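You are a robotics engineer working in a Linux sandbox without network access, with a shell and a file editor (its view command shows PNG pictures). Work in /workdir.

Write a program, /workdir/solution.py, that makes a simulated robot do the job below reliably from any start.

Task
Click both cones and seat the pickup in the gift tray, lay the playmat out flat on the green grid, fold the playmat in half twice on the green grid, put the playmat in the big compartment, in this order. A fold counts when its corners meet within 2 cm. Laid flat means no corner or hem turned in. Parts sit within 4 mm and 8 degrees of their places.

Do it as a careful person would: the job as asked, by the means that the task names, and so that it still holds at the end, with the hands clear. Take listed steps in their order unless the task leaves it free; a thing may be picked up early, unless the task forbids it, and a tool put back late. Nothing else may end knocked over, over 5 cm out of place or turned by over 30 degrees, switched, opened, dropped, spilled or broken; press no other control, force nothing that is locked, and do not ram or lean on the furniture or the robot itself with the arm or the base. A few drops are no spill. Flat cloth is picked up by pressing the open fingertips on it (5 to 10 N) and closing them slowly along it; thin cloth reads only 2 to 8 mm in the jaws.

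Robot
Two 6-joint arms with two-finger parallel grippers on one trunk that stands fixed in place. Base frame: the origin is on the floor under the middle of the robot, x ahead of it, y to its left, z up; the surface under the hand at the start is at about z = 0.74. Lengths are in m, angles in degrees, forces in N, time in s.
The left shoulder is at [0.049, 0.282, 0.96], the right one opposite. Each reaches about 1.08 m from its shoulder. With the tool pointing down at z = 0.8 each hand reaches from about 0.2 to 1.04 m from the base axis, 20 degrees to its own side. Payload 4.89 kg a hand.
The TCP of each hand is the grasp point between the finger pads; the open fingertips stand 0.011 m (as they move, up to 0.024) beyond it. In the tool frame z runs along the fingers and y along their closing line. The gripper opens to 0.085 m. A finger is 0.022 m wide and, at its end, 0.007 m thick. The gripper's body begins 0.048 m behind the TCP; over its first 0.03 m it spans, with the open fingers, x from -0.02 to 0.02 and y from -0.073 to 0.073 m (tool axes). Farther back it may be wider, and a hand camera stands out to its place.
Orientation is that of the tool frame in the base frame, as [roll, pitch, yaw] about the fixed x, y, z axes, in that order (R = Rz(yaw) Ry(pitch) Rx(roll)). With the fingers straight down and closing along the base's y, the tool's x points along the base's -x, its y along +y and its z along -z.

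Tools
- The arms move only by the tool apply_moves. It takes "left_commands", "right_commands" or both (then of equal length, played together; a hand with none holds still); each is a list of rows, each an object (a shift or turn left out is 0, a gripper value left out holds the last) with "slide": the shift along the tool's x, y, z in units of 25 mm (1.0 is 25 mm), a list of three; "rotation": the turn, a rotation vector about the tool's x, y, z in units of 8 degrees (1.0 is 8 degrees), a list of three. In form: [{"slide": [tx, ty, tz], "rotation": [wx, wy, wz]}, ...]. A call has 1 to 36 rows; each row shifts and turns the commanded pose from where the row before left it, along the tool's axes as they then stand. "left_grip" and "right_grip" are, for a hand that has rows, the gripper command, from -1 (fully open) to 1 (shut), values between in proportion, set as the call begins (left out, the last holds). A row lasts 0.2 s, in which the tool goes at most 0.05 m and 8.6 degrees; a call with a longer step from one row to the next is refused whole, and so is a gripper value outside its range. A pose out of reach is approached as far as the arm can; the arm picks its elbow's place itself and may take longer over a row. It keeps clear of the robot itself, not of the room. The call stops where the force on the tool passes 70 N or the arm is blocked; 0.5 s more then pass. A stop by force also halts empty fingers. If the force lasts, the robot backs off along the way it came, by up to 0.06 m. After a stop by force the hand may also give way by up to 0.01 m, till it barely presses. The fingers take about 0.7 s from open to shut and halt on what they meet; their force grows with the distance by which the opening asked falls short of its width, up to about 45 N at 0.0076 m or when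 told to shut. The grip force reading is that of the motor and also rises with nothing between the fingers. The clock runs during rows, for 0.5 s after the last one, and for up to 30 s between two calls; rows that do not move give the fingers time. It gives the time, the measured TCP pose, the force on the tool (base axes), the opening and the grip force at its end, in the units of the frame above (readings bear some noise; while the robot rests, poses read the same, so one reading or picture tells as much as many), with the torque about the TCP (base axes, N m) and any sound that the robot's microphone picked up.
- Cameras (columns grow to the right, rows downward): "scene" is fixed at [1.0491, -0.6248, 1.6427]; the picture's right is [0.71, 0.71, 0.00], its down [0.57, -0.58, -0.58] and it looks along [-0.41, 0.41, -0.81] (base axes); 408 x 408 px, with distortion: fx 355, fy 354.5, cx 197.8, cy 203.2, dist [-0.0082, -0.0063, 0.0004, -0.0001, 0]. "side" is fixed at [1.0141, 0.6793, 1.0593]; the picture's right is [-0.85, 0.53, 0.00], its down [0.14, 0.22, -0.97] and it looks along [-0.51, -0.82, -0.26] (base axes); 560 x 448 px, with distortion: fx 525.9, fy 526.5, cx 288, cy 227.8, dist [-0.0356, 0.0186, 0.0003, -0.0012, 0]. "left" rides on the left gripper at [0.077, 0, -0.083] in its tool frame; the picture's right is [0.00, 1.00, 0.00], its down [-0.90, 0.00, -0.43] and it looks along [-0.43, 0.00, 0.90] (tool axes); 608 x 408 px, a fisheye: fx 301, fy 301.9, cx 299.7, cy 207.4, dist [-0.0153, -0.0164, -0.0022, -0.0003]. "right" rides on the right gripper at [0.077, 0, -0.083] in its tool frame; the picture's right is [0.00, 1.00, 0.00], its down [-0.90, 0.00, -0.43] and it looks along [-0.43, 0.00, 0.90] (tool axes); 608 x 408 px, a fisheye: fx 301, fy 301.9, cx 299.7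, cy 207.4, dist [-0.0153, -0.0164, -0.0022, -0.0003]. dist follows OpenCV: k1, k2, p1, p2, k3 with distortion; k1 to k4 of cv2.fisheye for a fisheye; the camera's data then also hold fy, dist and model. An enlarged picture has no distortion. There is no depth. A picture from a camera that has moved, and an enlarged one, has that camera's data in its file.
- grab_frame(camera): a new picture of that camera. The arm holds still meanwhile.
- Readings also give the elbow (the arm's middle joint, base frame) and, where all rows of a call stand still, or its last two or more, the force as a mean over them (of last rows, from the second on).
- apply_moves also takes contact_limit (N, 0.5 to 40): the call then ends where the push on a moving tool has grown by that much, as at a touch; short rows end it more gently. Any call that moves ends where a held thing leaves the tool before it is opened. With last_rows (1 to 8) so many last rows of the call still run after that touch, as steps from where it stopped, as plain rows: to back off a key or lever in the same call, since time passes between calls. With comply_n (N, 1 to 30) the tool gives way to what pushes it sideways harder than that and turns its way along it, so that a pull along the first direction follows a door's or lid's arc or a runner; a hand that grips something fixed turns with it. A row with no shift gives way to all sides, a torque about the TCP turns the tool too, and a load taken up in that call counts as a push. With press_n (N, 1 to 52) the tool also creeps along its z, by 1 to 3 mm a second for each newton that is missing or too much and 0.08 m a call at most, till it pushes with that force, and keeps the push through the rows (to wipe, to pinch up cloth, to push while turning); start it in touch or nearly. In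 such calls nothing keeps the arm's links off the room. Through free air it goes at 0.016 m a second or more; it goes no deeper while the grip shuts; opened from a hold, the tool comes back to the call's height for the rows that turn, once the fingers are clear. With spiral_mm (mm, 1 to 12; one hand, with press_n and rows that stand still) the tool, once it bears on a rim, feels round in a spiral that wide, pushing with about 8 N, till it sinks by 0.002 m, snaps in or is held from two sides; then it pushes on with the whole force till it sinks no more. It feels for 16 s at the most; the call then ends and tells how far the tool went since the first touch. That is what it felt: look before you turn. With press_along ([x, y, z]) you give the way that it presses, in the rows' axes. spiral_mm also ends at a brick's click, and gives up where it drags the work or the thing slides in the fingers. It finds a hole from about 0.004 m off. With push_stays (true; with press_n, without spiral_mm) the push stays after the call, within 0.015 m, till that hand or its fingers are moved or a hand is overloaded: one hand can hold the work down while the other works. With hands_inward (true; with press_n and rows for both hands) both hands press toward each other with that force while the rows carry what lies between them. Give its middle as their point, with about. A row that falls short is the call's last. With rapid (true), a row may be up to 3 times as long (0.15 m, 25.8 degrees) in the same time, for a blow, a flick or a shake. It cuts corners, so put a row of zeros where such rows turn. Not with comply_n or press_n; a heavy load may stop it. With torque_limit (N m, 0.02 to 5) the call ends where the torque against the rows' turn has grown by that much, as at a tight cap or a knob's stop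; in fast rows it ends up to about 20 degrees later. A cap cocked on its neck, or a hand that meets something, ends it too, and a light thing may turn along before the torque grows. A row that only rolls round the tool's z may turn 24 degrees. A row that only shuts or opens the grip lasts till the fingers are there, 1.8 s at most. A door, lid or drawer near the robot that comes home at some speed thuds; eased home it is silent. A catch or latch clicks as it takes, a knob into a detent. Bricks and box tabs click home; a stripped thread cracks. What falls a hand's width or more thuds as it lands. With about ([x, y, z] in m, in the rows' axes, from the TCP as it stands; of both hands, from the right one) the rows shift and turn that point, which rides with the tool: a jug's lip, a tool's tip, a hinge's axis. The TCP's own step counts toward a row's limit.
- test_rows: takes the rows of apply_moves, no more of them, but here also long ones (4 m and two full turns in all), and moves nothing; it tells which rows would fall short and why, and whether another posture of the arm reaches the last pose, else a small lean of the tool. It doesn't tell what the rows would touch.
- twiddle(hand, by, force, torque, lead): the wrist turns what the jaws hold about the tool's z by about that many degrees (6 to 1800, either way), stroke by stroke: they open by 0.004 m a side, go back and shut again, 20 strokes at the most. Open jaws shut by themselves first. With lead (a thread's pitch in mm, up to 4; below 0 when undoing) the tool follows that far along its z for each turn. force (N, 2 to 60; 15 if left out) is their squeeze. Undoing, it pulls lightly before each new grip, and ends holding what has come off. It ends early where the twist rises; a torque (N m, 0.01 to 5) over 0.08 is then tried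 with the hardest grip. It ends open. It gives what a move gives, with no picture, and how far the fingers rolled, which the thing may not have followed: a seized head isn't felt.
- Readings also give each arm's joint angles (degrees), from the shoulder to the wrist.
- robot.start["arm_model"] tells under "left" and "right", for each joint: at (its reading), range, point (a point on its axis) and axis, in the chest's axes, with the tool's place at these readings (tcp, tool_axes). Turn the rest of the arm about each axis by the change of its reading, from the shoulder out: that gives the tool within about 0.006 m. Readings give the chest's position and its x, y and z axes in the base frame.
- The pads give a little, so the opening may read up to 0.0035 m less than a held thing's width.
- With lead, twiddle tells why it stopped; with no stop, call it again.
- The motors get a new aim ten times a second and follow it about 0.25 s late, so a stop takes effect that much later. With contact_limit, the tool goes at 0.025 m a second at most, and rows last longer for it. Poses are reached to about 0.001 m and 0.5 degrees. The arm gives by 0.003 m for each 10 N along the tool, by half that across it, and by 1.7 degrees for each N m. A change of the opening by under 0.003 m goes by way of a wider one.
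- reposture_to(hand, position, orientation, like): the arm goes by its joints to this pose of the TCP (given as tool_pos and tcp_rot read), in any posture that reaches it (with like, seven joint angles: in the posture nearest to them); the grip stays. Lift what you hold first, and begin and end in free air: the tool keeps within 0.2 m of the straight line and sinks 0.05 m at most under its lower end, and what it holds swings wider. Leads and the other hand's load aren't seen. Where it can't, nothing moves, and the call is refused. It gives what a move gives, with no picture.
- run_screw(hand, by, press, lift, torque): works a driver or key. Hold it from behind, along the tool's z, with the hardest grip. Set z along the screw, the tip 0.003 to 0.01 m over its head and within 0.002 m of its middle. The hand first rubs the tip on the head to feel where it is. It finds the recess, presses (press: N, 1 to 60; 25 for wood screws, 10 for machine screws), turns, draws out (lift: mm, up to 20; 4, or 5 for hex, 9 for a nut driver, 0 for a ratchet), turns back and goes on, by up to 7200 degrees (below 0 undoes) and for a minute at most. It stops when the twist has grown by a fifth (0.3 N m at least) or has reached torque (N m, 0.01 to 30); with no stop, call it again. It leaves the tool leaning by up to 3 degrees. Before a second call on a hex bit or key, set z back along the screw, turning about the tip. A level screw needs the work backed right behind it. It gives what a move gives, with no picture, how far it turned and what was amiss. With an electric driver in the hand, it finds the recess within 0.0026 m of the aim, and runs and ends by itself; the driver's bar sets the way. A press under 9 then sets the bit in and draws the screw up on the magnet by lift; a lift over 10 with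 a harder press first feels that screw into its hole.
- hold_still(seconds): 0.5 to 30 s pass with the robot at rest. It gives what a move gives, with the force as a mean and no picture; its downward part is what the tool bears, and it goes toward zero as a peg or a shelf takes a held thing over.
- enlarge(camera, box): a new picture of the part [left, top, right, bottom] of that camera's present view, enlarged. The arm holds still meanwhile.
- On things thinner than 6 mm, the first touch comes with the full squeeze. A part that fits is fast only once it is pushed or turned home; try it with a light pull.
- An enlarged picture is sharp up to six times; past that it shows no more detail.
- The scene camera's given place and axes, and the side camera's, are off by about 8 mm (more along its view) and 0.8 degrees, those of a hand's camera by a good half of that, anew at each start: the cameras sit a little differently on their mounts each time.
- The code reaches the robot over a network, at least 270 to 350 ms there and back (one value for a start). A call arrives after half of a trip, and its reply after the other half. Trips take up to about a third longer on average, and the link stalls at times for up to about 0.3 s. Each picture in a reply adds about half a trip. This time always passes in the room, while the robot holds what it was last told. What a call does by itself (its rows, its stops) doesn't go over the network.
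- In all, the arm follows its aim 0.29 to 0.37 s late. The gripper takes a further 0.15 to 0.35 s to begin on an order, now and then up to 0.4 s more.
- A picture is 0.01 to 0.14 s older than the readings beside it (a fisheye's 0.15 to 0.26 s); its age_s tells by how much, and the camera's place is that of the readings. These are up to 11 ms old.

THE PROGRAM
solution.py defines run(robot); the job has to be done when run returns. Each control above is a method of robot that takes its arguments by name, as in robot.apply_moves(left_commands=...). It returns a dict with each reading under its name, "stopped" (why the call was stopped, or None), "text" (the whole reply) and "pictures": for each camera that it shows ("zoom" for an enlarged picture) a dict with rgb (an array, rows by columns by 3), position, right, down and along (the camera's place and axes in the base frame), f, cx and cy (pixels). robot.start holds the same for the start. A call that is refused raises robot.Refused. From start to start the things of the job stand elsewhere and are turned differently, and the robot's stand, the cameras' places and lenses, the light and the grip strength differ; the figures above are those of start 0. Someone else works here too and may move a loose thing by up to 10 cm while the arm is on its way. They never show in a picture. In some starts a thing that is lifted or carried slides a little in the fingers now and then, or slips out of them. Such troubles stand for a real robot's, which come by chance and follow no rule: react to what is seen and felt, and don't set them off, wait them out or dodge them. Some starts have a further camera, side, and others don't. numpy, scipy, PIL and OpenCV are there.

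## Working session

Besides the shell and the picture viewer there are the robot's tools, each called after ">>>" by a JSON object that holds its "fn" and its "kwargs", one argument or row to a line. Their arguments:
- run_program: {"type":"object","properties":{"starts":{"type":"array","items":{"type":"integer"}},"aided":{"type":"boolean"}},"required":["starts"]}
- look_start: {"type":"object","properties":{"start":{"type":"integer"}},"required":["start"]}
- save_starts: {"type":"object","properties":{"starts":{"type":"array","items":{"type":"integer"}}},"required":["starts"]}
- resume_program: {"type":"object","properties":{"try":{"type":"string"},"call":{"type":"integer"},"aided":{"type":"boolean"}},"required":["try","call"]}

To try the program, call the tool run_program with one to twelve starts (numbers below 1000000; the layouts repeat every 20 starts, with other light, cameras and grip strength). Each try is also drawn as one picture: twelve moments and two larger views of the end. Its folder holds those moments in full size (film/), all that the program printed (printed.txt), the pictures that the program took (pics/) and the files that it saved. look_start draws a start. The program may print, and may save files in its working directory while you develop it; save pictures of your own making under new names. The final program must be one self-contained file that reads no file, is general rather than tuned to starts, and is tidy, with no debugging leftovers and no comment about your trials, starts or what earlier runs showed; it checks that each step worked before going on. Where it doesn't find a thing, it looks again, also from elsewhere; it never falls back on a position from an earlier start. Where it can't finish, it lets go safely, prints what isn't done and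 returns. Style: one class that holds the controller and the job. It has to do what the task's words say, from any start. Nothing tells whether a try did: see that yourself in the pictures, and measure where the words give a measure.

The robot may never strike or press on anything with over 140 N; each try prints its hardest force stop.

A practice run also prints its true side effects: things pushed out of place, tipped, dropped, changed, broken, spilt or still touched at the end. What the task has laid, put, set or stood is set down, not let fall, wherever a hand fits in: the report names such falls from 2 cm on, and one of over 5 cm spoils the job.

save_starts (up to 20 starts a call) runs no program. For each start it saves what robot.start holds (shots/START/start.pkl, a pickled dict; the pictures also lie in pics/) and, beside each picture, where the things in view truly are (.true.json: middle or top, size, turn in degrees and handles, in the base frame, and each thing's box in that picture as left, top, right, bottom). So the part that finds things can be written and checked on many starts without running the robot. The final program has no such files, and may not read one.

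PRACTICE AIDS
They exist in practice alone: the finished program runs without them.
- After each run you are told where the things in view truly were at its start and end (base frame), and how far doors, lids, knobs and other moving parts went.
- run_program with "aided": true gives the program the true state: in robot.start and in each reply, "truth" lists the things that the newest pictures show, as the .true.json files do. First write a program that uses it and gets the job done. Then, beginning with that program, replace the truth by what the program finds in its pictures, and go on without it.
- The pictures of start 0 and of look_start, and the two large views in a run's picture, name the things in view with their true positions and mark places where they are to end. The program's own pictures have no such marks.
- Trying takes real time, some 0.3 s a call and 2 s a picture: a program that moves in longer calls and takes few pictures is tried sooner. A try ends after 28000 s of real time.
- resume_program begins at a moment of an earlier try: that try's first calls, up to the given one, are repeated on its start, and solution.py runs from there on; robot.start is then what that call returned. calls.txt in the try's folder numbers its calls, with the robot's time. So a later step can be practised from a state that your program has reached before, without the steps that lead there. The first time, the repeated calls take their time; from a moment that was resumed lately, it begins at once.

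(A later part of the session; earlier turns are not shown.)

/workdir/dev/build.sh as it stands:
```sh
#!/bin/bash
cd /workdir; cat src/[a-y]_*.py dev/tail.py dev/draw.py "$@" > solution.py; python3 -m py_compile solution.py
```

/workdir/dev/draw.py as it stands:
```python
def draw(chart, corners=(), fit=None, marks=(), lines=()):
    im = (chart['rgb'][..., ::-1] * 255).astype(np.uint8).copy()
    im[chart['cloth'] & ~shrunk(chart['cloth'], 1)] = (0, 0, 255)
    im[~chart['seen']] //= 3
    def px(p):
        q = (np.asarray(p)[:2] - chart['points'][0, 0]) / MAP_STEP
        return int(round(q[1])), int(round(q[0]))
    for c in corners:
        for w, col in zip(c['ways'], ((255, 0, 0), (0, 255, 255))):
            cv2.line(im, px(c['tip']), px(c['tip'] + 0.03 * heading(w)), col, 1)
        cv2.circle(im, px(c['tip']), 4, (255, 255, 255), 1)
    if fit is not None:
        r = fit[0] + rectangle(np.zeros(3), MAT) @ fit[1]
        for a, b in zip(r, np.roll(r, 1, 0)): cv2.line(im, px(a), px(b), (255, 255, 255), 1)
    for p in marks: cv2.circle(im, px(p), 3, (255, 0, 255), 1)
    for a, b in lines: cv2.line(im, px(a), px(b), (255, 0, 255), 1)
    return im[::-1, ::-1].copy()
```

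```bash
cd /workdir && dev/build.sh dev/e35.py && echo built
```

```text
built
```

>>> {"fn": "run_program", "kwargs": {
  "starts": [20,22,23,24,26,27,28,29,33,36,38,39],
  "aided": true
}}

```text
start 20: the program ran to its end; ended at 500 s after 253 calls; force stops 0; side effects: none; picture: runs/041_start20/film.png
truly, at the start (base frame, m): gift tray middle [0.636, -0.456, 0.76], turned -161.0 degrees; mini pickup middle [0.458, 0.245, 0.753], turned -110.0 degrees; traffic cone middle [0.635, -0.048, 0.76], turned 138.0 degrees; traffic cone middle [0.498, 0.142, 0.76], turned -6.0 degrees; playmat middle [0.842, 0.239, 0.76], its own corners [[0.79, 0.345, 0.745], [0.774, 0.167, 0.746], [0.895, 0.133, 0.778], [0.919, 0.321, 0.745]], 29% lying open; green grid top [0.6, -0.09, 0.74], turned 90.0 degrees; big compartment top [0.648, -0.492, 0.744], turned -161.0 degrees; toy tray middle [0.559, 0.29, 0.746], turned -81.0 degrees; mat tray middle [0.841, 0.243, 0.757], turned -101.0 degrees; red plug middle [0.545, 0.483, 0.746], turned 0.0 degrees
truly, at the end (base frame, m): gift tray middle [0.635, -0.454, 0.76], turned -161.0 degrees; mini pickup middle [0.598, -0.348, 0.775], turned -161.0 degrees; traffic cone middle [0.524, -0.373, 0.79], turned 137.0 degrees; traffic cone middle [0.671, -0.321, 0.79], turned -8.0 degrees; playmat middle [0.641, -0.498, 0.757], its own corners [[0.736, -0.561, 0.749], [0.708, -0.537, 0.745], [0.694, -0.526, 0.745], [0.66, -0.532, 0.745]], 24% lying open; green grid top [0.6, -0.09, 0.74], turned 90.0 degrees; big compartment top [0.648, -0.49, 0.744], turned -161.0 degrees; yellow plug middle [0.445, 0.478, 0.746], turned 0.0 degrees; black plug middle [0.495, 0.525, 0.746], turned 0.0 degrees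; red plug middle [0.545, 0.483, 0.746], turned 0.0 degrees; green plug middle [0.595, 0.508, 0.746], turned 0.0 degrees; toy tray middle [0.559, 0.29, 0.746], turned -81.0 degrees; supply switch middle [0.74, 0.57, 0.815], turned to -12.0 degrees (shut -12.0, open 12.0)
truly, parts that move: supply switch turns from -12 (shut) to 12 (open) degrees: -12 at the start, -12 to -12 on the way, -12 at the end

start 22: the program ran to its end; ended at 501 s after 237 calls; force stops 0; side effects: none; picture: runs/041_start22/film.png
truly, at the start (base frame, m): gift tray middle [0.624, -0.431, 0.76], turned -109.0 degrees; mini pickup middle [0.47, 0.164, 0.753], turned -56.0 degrees; traffic cone middle [0.464, 0.362, 0.76], turned -154.0 degrees; traffic cone middle [0.427, -0.098, 0.76], turned -95.0 degrees; playmat middle [0.832, 0.215, 0.76], its own corners [[0.763, 0.311, 0.745], [0.777, 0.132, 0.746], [0.902, 0.119, 0.778], [0.894, 0.308, 0.745]], 29% lying open; green grid top [0.6, -0.09, 0.74], turned 90.0 degrees; big compartment top [0.661, -0.444, 0.744], turned -109.0 degrees; toy tray middle [0.565, 0.162, 0.746], turned -90.0 degrees; mat tray middle [0.831, 0.218, 0.757], turned -91.0 degrees
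truly, at the end (base frame, m): gift tray middle [0.623, -0.433, 0.76], turned -109.0 degrees; mini pickup middle [0.516, -0.396, 0.775], turned -109.0 degrees; traffic cone middle [0.49, -0.469, 0.79], turned -160.0 degrees; traffic cone middle [0.541, -0.322, 0.79], turned -96.0 degrees; playmat middle [0.693, -0.403, 0.762], its own corners [[0.691, -0.533, 0.745], [0.758, -0.304, 0.741], [0.644, -0.287, 0.741], [0.708, -0.497, 0.745]], 32% lying open; green grid top [0.6, -0.09, 0.74], turned 90.0 degrees; big compartment top [0.66, -0.445, 0.744], turned -109.0 degrees; yellow plug middle [0.445, 0.477, 0.746], turned 0.0 degrees; black plug middle [0.495, 0.525, 0.746], turned 0.0 degrees; red plug middle [0.545, 0.482, 0.746], turned 0.0 degrees; green plug middle [0.595, 0.507, 0.746], turned 0.0 degrees; supply switch middle [0.741, 0.57, 0.815], turned to -12.0 degrees (shut -12.0, open 12.0)
truly, parts that move: supply switch turns from -12 (shut) to 12 (open) degrees: -12 at the start, -12 to -12 on the way, -12 at the end

start 23: the program ran to its end; ended at 582 s after 290 calls; force stops 0; side effects: none; picture: runs/041_start23/film.png
truly, at the start (base frame, m): gift tray middle [0.718, -0.3, 0.76], turned 165.0 degrees; mini pickup middle [0.546, 0.255, 0.753], turned -139.0 degrees; traffic cone middle [0.531, -0.047, 0.76], turned 118.0 degrees; traffic cone middle [0.669, 0.029, 0.76], turned -146.0 degrees; playmat middle [0.834, 0.337, 0.76], its own corners [[0.755, 0.424, 0.745], [0.788, 0.248, 0.746], [0.914, 0.249, 0.778], [0.885, 0.436, 0.745]], 29% lying open; green grid top [0.7, 0.01, 0.74], turned 90.0 degrees; big compartment top [0.708, -0.337, 0.744], turned 165.0 degrees; toy tray middle [0.642, 0.395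, 0.746], turned -89.0 degrees
truly, at the end (base frame, m): gift tray middle [0.719, -0.3, 0.76], turned 165.0 degrees; mini pickup middle [0.75, -0.19, 0.775], turned 165.0 degrees; traffic cone middle [0.673, -0.169, 0.79], turned 118.0 degrees; traffic cone middle [0.824, -0.21, 0.79], turned -145.0 degrees; playmat middle [0.737, -0.282, 0.767], its own corners [[0.663, -0.198, 0.772], [0.699, -0.382, 0.746], [0.761, -0.42, 0.745], [0.85, -0.149, 0.764]], 34% lying open; green grid top [0.7, 0.01, 0.74], turned 90.0 degrees; big compartment top [0.709, -0.337, 0.744], turned 165.0 degrees; yellow plug middle [0.545, 0.577, 0.746], turned 0.0 degrees; black plug middle [0.595, 0.625, 0.746], turned 0.0 degrees; red plug middle [0.645, 0.582, 0.746], turned 0.0 degrees; toy tray middle [0.642, 0.395, 0.746], turned -89.0 degrees; green plug middle [0.695, 0.607, 0.746], turned 0.0 degrees
truly, parts that move: supply switch turns from -12 (shut) to 12 (open) degrees: -12 at the start, -12 to -12 on the way, -12 at the end

start 24: the program ran to its end; ended at 543 s after 284 calls; force stops 0; side effects: none; picture: runs/041_start24/film.png
truly, at the start (base frame, m): gift tray middle [0.599, -0.481, 0.76], turned -149.0 degrees; mini pickup middle [0.625, 0.15, 0.753], turned -100.0 degrees; traffic cone middle [0.472, 0.492, 0.76], turned 62.0 degrees; traffic cone middle [0.623, 0.017, 0.76], turned -91.0 degrees; playmat middle [0.78, 0.327, 0.76], its own corners [[0.709, 0.421, 0.745], [0.726, 0.243, 0.746], [0.852, 0.232, 0.778], [0.84, 0.421, 0.745]], 29% lying open; green grid top [0.6, 0.01, 0.74], turned 90.0 degrees; big compartment top [0.619, -0.514, 0.744], turned -149.0 degrees; mat tray middle [0.779, 0.33, 0.757],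 turned -90.0 degrees; toy tray middle [0.507, 0.379, 0.746], turned -70.0 degrees; supply switch middle [0.741, 0.67, 0.815], turned to -12.0 degrees (shut -12.0, open 12.0); red plug middle [0.545, 0.582, 0.746], turned 0.0 degrees; green plug middle [0.595, 0.607, 0.746], turned 0.0 degrees; yellow plug middle [0.445, 0.577, 0.746], turned 0.0 degrees; black plug middle [0.495, 0.625, 0.746], turned 0.0 degrees
truly, at the end (base frame, m): gift tray middle [0.597, -0.482, 0.76], turned -149.0 degrees; mini pickup middle [0.54, -0.384, 0.775], turned -149.0 degrees; traffic cone middle [0.472, -0.424, 0.79], turned 136.0 degrees; traffic cone middle [0.605, -0.344, 0.79], turned -91.0 degrees; playmat middle [0.613, -0.509, 0.754], its own corners [[0.724, -0.561, 0.745], [0.718, -0.536, 0.745], [0.714, -0.522, 0.745], [0.696, -0.547, 0.745]], 26% lying open; green grid top [0.6, 0.01, 0.74], turned 90.0 degrees; big compartment top [0.617, -0.515, 0.744], turned -149.0 degrees; yellow plug middle [0.445, 0.577, 0.746], turned 0.0 degrees; black plug middle [0.495, 0.625, 0.746], turned 0.0 degrees; red plug middle [0.545, 0.582, 0.746], turned 0.0 degrees; toy tray middle [0.507, 0.379, 0.746], turned -70.0 degrees; green plug middle [0.595, 0.607, 0.746], turned 0.0 degrees; supply switch middle [0.741, 0.67, 0.815], turned to -12.0 degrees (shut -12.0, open 12.0)
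truly, parts that move: supply switch turns from -12 (shut) to 12 (open) degrees: -12 at the start, -12 to -12 on the way, -12 at the end

start 26: the program ran to its end; ended at 551 s after 279 calls; force stops 0; side effects: none; picture: runs/041_start26/film.png
truly, at the start (base frame, m): gift tray middle [0.682, -0.251, 0.76], turned -31.0 degrees; mini pickup middle [0.471, 0.204, 0.753], turned -97.0 degrees; traffic cone middle [0.629, -0.016, 0.76], turned -57.0 degrees; traffic cone middle [0.513, 0.023, 0.76], turned 76.0 degrees; playmat middle [0.857, 0.272, 0.76], its own corners [[0.796, 0.373, 0.745], [0.795, 0.194, 0.746], [0.919, 0.17, 0.778], [0.926, 0.36, 0.745]], 29% lying open; green grid top [0.65, -0.04, 0.74], turned 90.0 degrees; big compartment top [0.702, -0.218, 0.744], turned -31.0 degrees; toy tray middle [0.601, 0.331, 0.746], turned -78.0 degrees; mat tray middle [0.856, 0.275, 0.757], turned -96.0 degrees; red plug middle [0.595, 0.532, 0.746], turned 0.0 degrees; yellow plug middle [0.495, 0.527, 0.746], turned 0.0 degrees; green plug middle [0.645, 0.557, 0.746], turned 0.0 degrees; black plug middle [0.545, 0.575, 0.746], turned 0.0 degrees
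truly, at the end (base frame, m): gift tray middle [0.703, -0.264, 0.76], turned -30.0 degrees; mini pickup middle [0.646, -0.36, 0.775], turned -30.0 degrees; traffic cone middle [0.578, -0.322, 0.79], turned -56.0 degrees; traffic cone middle [0.712, -0.401, 0.79], turned 75.0 degrees; playmat middle [0.75, -0.177, 0.764], its own corners [[0.752, -0.282, 0.745], [0.796, -0.138, 0.741], [0.766, -0.086, 0.741], [0.733, -0.264, 0.745]], 22% lying open; green grid top [0.65, -0.04, 0.74], turned 90.0 degrees; big compartment top [0.722, -0.23, 0.744], turned -30.0 degrees; yellow plug middle [0.495, 0.527, 0.746], turned 0.0 degrees; black plug middle [0.545, 0.575, 0.746], turned 0.0 degrees; red plug middle [0.595, 0.532, 0.746], turned 0.0 degrees; green plug middle [0.645, 0.557, 0.746], turned 0.0 degrees; toy tray middle [0.601, 0.331, 0.746], turned -78.0 degrees; supply switch middle [0.791, 0.62, 0.815], turned to -12.0 degrees (shut -12.0, open 12.0)
truly, parts that move: supply switch turns from -12 (shut) to 12 (open) degrees: -12 at the start, -12 to -12 on the way, -12 at the end

start 27: the program ran to its end; ended at 524 s after 263 calls; force stops 0; side effects: none; picture: runs/041_start27/film.png
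truly, at the start (base frame, m): gift tray middle [0.651, -0.385, 0.76], turned 20.0 degrees; mini pickup middle [0.582, -0.022, 0.753], turned -90.0 degrees; traffic cone middle [0.669, -0.146, 0.76], turned -173.0 degrees; traffic cone middle [0.611, -0.144, 0.76], turned -142.0 degrees; playmat middle [0.863, 0.142, 0.76], its own corners [[0.829, 0.255, 0.745], [0.784, 0.082, 0.746], [0.898, 0.028, 0.778], [0.952, 0.21, 0.745]], 29% lying open; green grid top [0.65, -0.14, 0.74], turned 90.0 degrees; big compartment top [0.638, -0.349, 0.744], turned 20.0 degrees; toy tray middle [0.64, 0.241, 0.746], turned -86.0 degrees; red plug middle [0.595, 0.433, 0.746], turned 0.0 degrees; mat tray middle [0.863, 0.145, 0.757], turned -110.0 degrees; green plug middle [0.645, 0.458, 0.746], turned 0.0 degrees; yellow plug middle [0.495, 0.428, 0.746], turned 0.0 degrees; black plug middle [0.545, 0.475, 0.746], turned 0.0 degrees; supply switch middle [0.79, 0.52, 0.815], turned to -12.0 degrees (shut -12.0, open 12.0)
truly, at the end (base frame, m): gift tray middle [0.651, -0.385, 0.76], turned 20.0 degrees; mini pickup middle [0.692, -0.493, 0.775], turned 20.0 degrees; traffic cone middle [0.617, -0.519, 0.79], turned -168.0 degrees; traffic cone middle [0.764, -0.465, 0.79], turned -140.0 degrees; playmat middle [0.636, -0.345, 0.755], its own corners [[0.723, -0.417, 0.745], [0.737, -0.392, 0.752], [0.715, -0.397, 0.745], [0.712, -0.394, 0.745]], 27% lying open; green grid top [0.65, -0.14, 0.74], turned 90.0 degrees; big compartment top [0.638, -0.349, 0.744], turned 20.0 degrees; yellow plug middle [0.495, 0.428, 0.746], turned 0.0 degrees; black plug middle [0.545, 0.475, 0.746], turned 0.0 degrees; red plug middle [0.595, 0.433, 0.746], turned 0.0 degrees; green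 plug middle [0.645, 0.458, 0.746], turned 0.0 degrees; supply switch middle [0.79, 0.52, 0.815], turned to -12.0 degrees (shut -12.0, open 12.0); toy tray middle [0.64, 0.241, 0.746], turned -86.0 degrees
truly, parts that move: supply switch turns from -12 (shut) to 12 (open) degrees: -12 at the start, -12 to -12 on the way, -12 at the end

start 28: the program ran to its end; ended at 551 s after 293 calls; force stops 0; side effects: none; picture: runs/041_start28/film.png
truly, at the start (base frame, m): gift tray middle [0.597, -0.21, 0.76], turned -105.0 degrees; mini pickup middle [0.534, 0.012, 0.753], turned 41.0 degrees; traffic cone middle [0.488, 0.31, 0.76], turned -104.0 degrees; traffic cone middle [0.542, 0.101, 0.76], turned 13.0 degrees; playmat middle [0.819, 0.234, 0.76], its own corners [[0.737, 0.319, 0.745], [0.777, 0.145, 0.746], [0.902, 0.149, 0.778], [0.867, 0.335, 0.745]], 29% lying open; green grid top [0.6, -0.09, 0.74], turned 90.0 degrees; big compartment top [0.634, -0.22, 0.744], turned -105.0 degrees; supply switch middle [0.74, 0.57, 0.815], turned to -12.0 degrees (shut -12.0, open 12.0); green plug middle [0.595, 0.508, 0.746], turned 0.0 degrees; red plug middle [0.545, 0.483, 0.746], turned 0.0 degrees; toy tray middle [0.593, 0.247, 0.746], turned -90.0 degrees; black plug middle [0.495, 0.525, 0.746], turned 0.0 degrees; mat tray middle [0.818, 0.237, 0.757], turned -83.0 degrees; yellow plug middle [0.445, 0.478, 0.746], turned 0.0 degrees
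truly, at the end (base frame, m): gift tray middle [0.597, -0.21, 0.76], turned -105.0 degrees; mini pickup middle [0.487, -0.183, 0.775], turned -105.0 degrees; traffic cone middle [0.466, -0.256, 0.79], turned -104.0 degrees; traffic cone middle [0.507, -0.106, 0.79], turned 4.0 degrees; playmat middle [0.579, -0.023, 0.754], its own corners [[0.624, -0.093, 0.741], [0.674, -0.08, 0.741], [0.6, 0.064, 0.741], [0.568, -0.074, 0.742]], 23% lying open; green grid top [0.6, -0.09, 0.74], turned 90.0 degrees; big compartment top [0.634, -0.22, 0.744], turned -105.0 degrees; yellow plug middle [0.445, 0.478, 0.746], turned 0.0 degrees; black plug middle [0.495, 0.525, 0.746], turned 0.0 degrees; red plug middle [0.545, 0.483, 0.746], turned 0.0 degrees; green plug middle [0.595, 0.508, 0.746], turned 0.0 degrees; supply switch middle [0.74, 0.57, 0.815], turned to -12.0 degrees (shut -12.0, open 12.0); toy tray middle [0.593, 0.247, 0.746], turned -90.0 degrees
truly, parts that move: supply switch turns from -12 (shut) to 12 (open) degrees: -12 at the start, -12 to -12 on the way, -12 at the end

start 29: the program ran to its end; ended at 508 s after 254 calls; force stops 0; side effects: none; picture: runs/041_start29/film.png
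truly, at the start (base frame, m): gift tray middle [0.599, -0.516, 0.76], turned -143.0 degrees; mini pickup middle [0.507, 0.151, 0.753], turned 2.0 degrees; traffic cone middle [0.423, -0.006, 0.76], turned -140.0 degrees; traffic cone middle [0.424, 0.362, 0.76], turned -148.0 degrees; playmat middle [0.782, 0.261, 0.76], its own corners [[0.674, 0.309, 0.745], [0.775, 0.162, 0.746], [0.89, 0.212, 0.778], [0.789, 0.372, 0.745]], 29% lying open; green grid top [0.55, -0.04, 0.74], turned 90.0 degrees; big compartment top [0.622, -0.546, 0.744], turned -143.0 degrees; toy tray middle [0.524, 0.281, 0.746], turned -99.0 degrees; mat tray middle [0.779, 0.263, 0.757], turned -61.0 degrees; red plug middle [0.495, 0.532, 0.746], turned 0.0 degrees; green plug middle [0.545, 0.557, 0.746], turned 0.0 degrees; yellow plug middle [0.395, 0.527, 0.746], turned 0.0 degrees; supply switch middle [0.691, 0.62, 0.815], turned to -12.0 degrees (shut -12.0, open 12.0)
truly, at the end (base frame, m): gift tray middle [0.598, -0.516, 0.76], turned -143.0 degrees; mini pickup middle [0.531, -0.426, 0.775], turned -143.0 degrees; traffic cone middle [0.592, -0.378, 0.79], turned -139.0 degrees; traffic cone middle [0.468, -0.472, 0.79], turned -140.0 degrees; playmat middle [0.648, -0.486, 0.764], its own corners [[0.699, -0.316, 0.748], [0.679, -0.571, 0.745], [0.704, -0.559, 0.745], [0.691, -0.408, 0.741]], 30% lying open; green grid top [0.55, -0.04, 0.74], turned 90.0 degrees; big compartment top [0.622, -0.547, 0.744], turned -143.0 degrees; yellow plug middle [0.395, 0.527, 0.746], turned 0.0 degrees; black plug middle [0.445, 0.575, 0.746], turned 0.0 degrees; red plug middle [0.495, 0.532, 0.746], turned 0.0 degrees; green plug middle [0.545, 0.557, 0.746], turned 0.0 degrees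; supply switch middle [0.691, 0.62, 0.815], turned to -12.0 degrees (shut -12.0, open 12.0); toy tray middle [0.523, 0.276, 0.746], turned -99.0 degrees
truly, parts that move: supply switch turns from -12 (shut) to 12 (open) degrees: -12 at the start, -12 to -12 on the way, -12 at the end

start 33: the program ran to its end; ended at 504 s after 259 calls; force stops 0; side effects: none; picture: runs/041_start33/film.png
truly, at the start (base frame, m): gift tray middle [0.678, -0.476, 0.76], turned -108.0 degrees; mini pickup middle [0.532, 0.322, 0.753], turned -39.0 degrees; traffic cone middle [0.452, -0.113, 0.76], turned 28.0 degrees; traffic cone middle [0.642, -0.023, 0.76], turned 37.0 degrees; playmat middle [0.749, 0.145, 0.76], its own corners [[0.692, 0.248, 0.745], [0.683, 0.07, 0.746], [0.805, 0.04, 0.778], [0.822, 0.229, 0.745]], 28% lying open; green grid top [0.6, -0.14, 0.74], turned 90.0 degrees; big compartment top [0.715, -0.488, 0.744], turned -108.0 degrees; mat tray middle [0.748, 0.148, 0.757], turned -99.0 degrees; toy tray middle [0.544, 0.162, 0.746], turned -87.0 degrees; supply switch middle [0.741, 0.52, 0.815], turned to -12.0 degrees (shut -12.0, open 12.0); red plug middle [0.545, 0.432, 0.746], turned 0.0 degrees; green plug middle [0.595, 0.457, 0.746], turned 0.0 degrees; yellow plug middle [0.445, 0.427, 0.746], turned 0.0 degrees; black plug middle [0.495, 0.475, 0.746], turned 0.0 degrees
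truly, at the end (base frame, m): gift tray middle [0.681, -0.474, 0.76], turned -108.0 degrees; mini pickup middle [0.573, -0.438, 0.775], turned -108.0 degrees; traffic cone middle [0.597, -0.364, 0.79], turned 28.0 degrees; traffic cone middle [0.549, -0.513, 0.79], turned 38.0 degrees; playmat middle [0.718, -0.477, 0.752], its own corners [[0.747, -0.595, 0.745], [0.772, -0.573, 0.746], [0.773, -0.567, 0.745], [0.752, -0.567, 0.745]], 28% lying open; green grid top [0.6, -0.14, 0.74], turned 90.0 degrees; big compartment top [0.718, -0.485, 0.744], turned -108.0 degrees; yellow plug middle [0.445, 0.427, 0.746], turned 0.0 degrees; black plug middle [0.495, 0.475, 0.746], turned 0.0 degrees; red plug middle [0.545, 0.432, 0.746], turned 0.0 degrees; green plug middle [0.595, 0.457, 0.746], turned 0.0 degrees; supply switch middle [0.741, 0.52, 0.815], turned to -12.0 degrees (shut -12.0, open 12.0)
truly, parts that move: supply switch turns from -12 (shut) to 12 (open) degrees: -12 at the start, -12 to -12 on the way, -12 at the end

start 36: the program ran to its end; ended at 528 s after 264 calls; force stops 0; side effects: none; picture: runs/041_start36/film.png
truly, at the start (base frame, m): gift tray middle [0.657, -0.196, 0.76], turned -171.0 degrees; mini pickup middle [0.496, 0.271, 0.753], turned -15.0 degrees; traffic cone middle [0.673, 0.199, 0.76], turned 109.0 degrees; traffic cone middle [0.483, -0.048, 0.76], turned 108.0 degrees; playmat middle [0.888, 0.286, 0.76], its own corners [[0.792, 0.355, 0.745], [0.861, 0.19, 0.746], [0.984, 0.216, 0.778], [0.918, 0.393, 0.745]], 29% lying open; green grid top [0.65, 0.01, 0.74], turned 90.0 degrees; big compartment top [0.663, -0.234, 0.744], turned -171.0 degrees; toy tray middle [0.628, 0.345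, 0.746], turned -81.0 degrees; yellow plug middle [0.495, 0.577, 0.746], turned 0.0 degrees; red plug middle [0.595, 0.582, 0.746], turned 0.0 degrees; black plug middle [0.545, 0.625, 0.746], turned 0.0 degrees; green plug middle [0.645, 0.607, 0.746], turned 0.0 degrees
truly, at the end (base frame, m): gift tray middle [0.658, -0.195, 0.76], turned -171.0 degrees; mini pickup middle [0.64, -0.084, 0.775], turned -171.0 degrees; traffic cone middle [0.564, -0.094, 0.79], turned 118.0 degrees; traffic cone middle [0.718, -0.07, 0.79], turned 108.0 degrees; playmat middle [0.685, -0.158, 0.767], its own corners [[0.738, -0.298, 0.745], [0.795, -0.074, 0.741], [0.689, 0.003, 0.741], [0.721, -0.25, 0.745]], 36% lying open; green grid top [0.65, 0.01, 0.74], turned 90.0 degrees; big compartment top [0.664, -0.233, 0.744], turned -171.0 degrees; yellow plug middle [0.495, 0.577, 0.746], turned 0.0 degrees; black plug middle [0.545, 0.625, 0.746], turned 0.0 degrees; red plug middle [0.595, 0.582, 0.746], turned 0.0 degrees; green plug middle [0.645, 0.607, 0.746], turned 0.0 degrees; toy tray middle [0.628, 0.345, 0.746], turned -81.0 degrees
truly, parts that move: supply switch turns from -12 (shut) to 12 (open) degrees: -12 at the start, -12 to -12 on the way, -12 at the end

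start 38: the program ran to its end; ended at 503 s after 246 calls; force stops 0; side effects: none; picture: runs/041_start38/film.png
truly, at the start (base frame, m): gift tray middle [0.571, -0.51, 0.76], turned -77.0 degrees; mini pickup middle [0.542, -0.018, 0.753], turned -29.0 degrees; traffic cone middle [0.418, -0.051, 0.76], turned -96.0 degrees; traffic cone middle [0.475, 0.314, 0.764], turned -24.0 degrees; playmat middle [0.719, 0.188, 0.76], its own corners [[0.628, 0.263, 0.745], [0.687, 0.094, 0.746], [0.811, 0.113, 0.778], [0.755, 0.294, 0.745]], 29% lying open; green grid top [0.55, -0.09, 0.74], turned 90.0 degrees; big compartment top [0.608, -0.501, 0.744], turned -77.0 degrees; mat tray middle [0.717, 0.191, 0.757], turned -76.0 degrees; toy tray middle [0.498, 0.282, 0.746], turned -74.0 degrees; red plug middle [0.495, 0.483, 0.746], turned 0.0 degrees; green plug middle [0.545, 0.508, 0.746], turned 0.0 degrees; supply switch middle [0.69, 0.57, 0.815], turned to -12.0 degrees (shut -12.0, open 12.0)
truly, at the end (base frame, m): gift tray middle [0.57, -0.509, 0.76], turned -77.0 degrees; mini pickup middle [0.46, -0.536, 0.775], turned -77.0 degrees; traffic cone middle [0.477, -0.612, 0.79], turned -97.0 degrees; traffic cone middle [0.441, -0.46, 0.79], turned 17.0 degrees; playmat middle [0.63, -0.45, 0.763], its own corners [[0.711, -0.556, 0.745], [0.717, -0.369, 0.741], [0.606, -0.344, 0.741], [0.67, -0.547, 0.745]], 37% lying open; green grid top [0.55, -0.09, 0.74], turned 90.0 degrees; big compartment top [0.608, -0.5, 0.744], turned -77.0 degrees; yellow plug middle [0.395, 0.478, 0.746], turned 0.0 degrees; black plug middle [0.445, 0.525, 0.746], turned 0.0 degrees; red plug middle [0.495, 0.483, 0.746], turned 0.0 degrees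; green plug middle [0.545, 0.508, 0.746], turned 0.0 degrees; supply switch middle [0.69, 0.57, 0.815], turned to -12.0 degrees (shut -12.0, open 12.0); toy tray middle [0.498, 0.282, 0.746], turned -74.0 degrees
truly, parts that move: supply switch turns from -12 (shut) to 12 (open) degrees: -12 at the start, -12 to -12 on the way, -12 at the end

start 39: the program ran to its end; ended at 552 s after 281 calls; force stops 0; side effects: none; picture: runs/041_start39/film.png
truly, at the start (base frame, m): gift tray middle [0.73, -0.484, 0.76], turned -173.0 degrees; mini pickup middle [0.669, 0.293, 0.757], turned -95.0 degrees; traffic cone middle [0.67, 0.211, 0.764], turned -77.0 degrees; traffic cone middle [0.578, 0.064, 0.76], turned -94.0 degrees; playmat middle [0.887, 0.205, 0.76], its own corners [[0.864, 0.321, 0.745], [0.802, 0.153, 0.746], [0.91, 0.089, 0.778], [0.981, 0.264, 0.745]], 29% lying open; green grid top [0.7, -0.09, 0.74], turned 90.0 degrees; big compartment top [0.734, -0.523, 0.744], turned -173.0 degrees; toy tray middle [0.673, 0.295, 0.746], turned -80.0 degrees
truly, at the end (base frame, m): gift tray middle [0.73, -0.484, 0.76], turned -173.0 degrees; mini pickup middle [0.716, -0.372, 0.775], turned -174.0 degrees; traffic cone middle [0.639, -0.38, 0.79], turned -90.0 degrees; traffic cone middle [0.794, -0.362, 0.79], turned -94.0 degrees; playmat middle [0.737, -0.51, 0.757], its own corners [[0.797, -0.613, 0.745], [0.821, -0.577, 0.745], [0.799, -0.573, 0.745], [0.788, -0.576, 0.745]], 25% lying open; green grid top [0.7, -0.09, 0.74], turned 90.0 degrees; big compartment top [0.735, -0.522, 0.744], turned -173.0 degrees; yellow plug middle [0.545, 0.478, 0.746], turned 0.0 degrees; black plug middle [0.595, 0.525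, 0.746], turned 0.0 degrees; red plug middle [0.645, 0.483, 0.746], turned 0.0 degrees; green plug middle [0.695, 0.508, 0.746], turned 0.0 degrees; toy tray middle [0.673, 0.295, 0.746], turned -80.0 degrees
truly, parts that move: supply switch turns from -12 (shut) to 12 (open) degrees: -12 at the start, -12 to -12 on the way, -12 at the end
```

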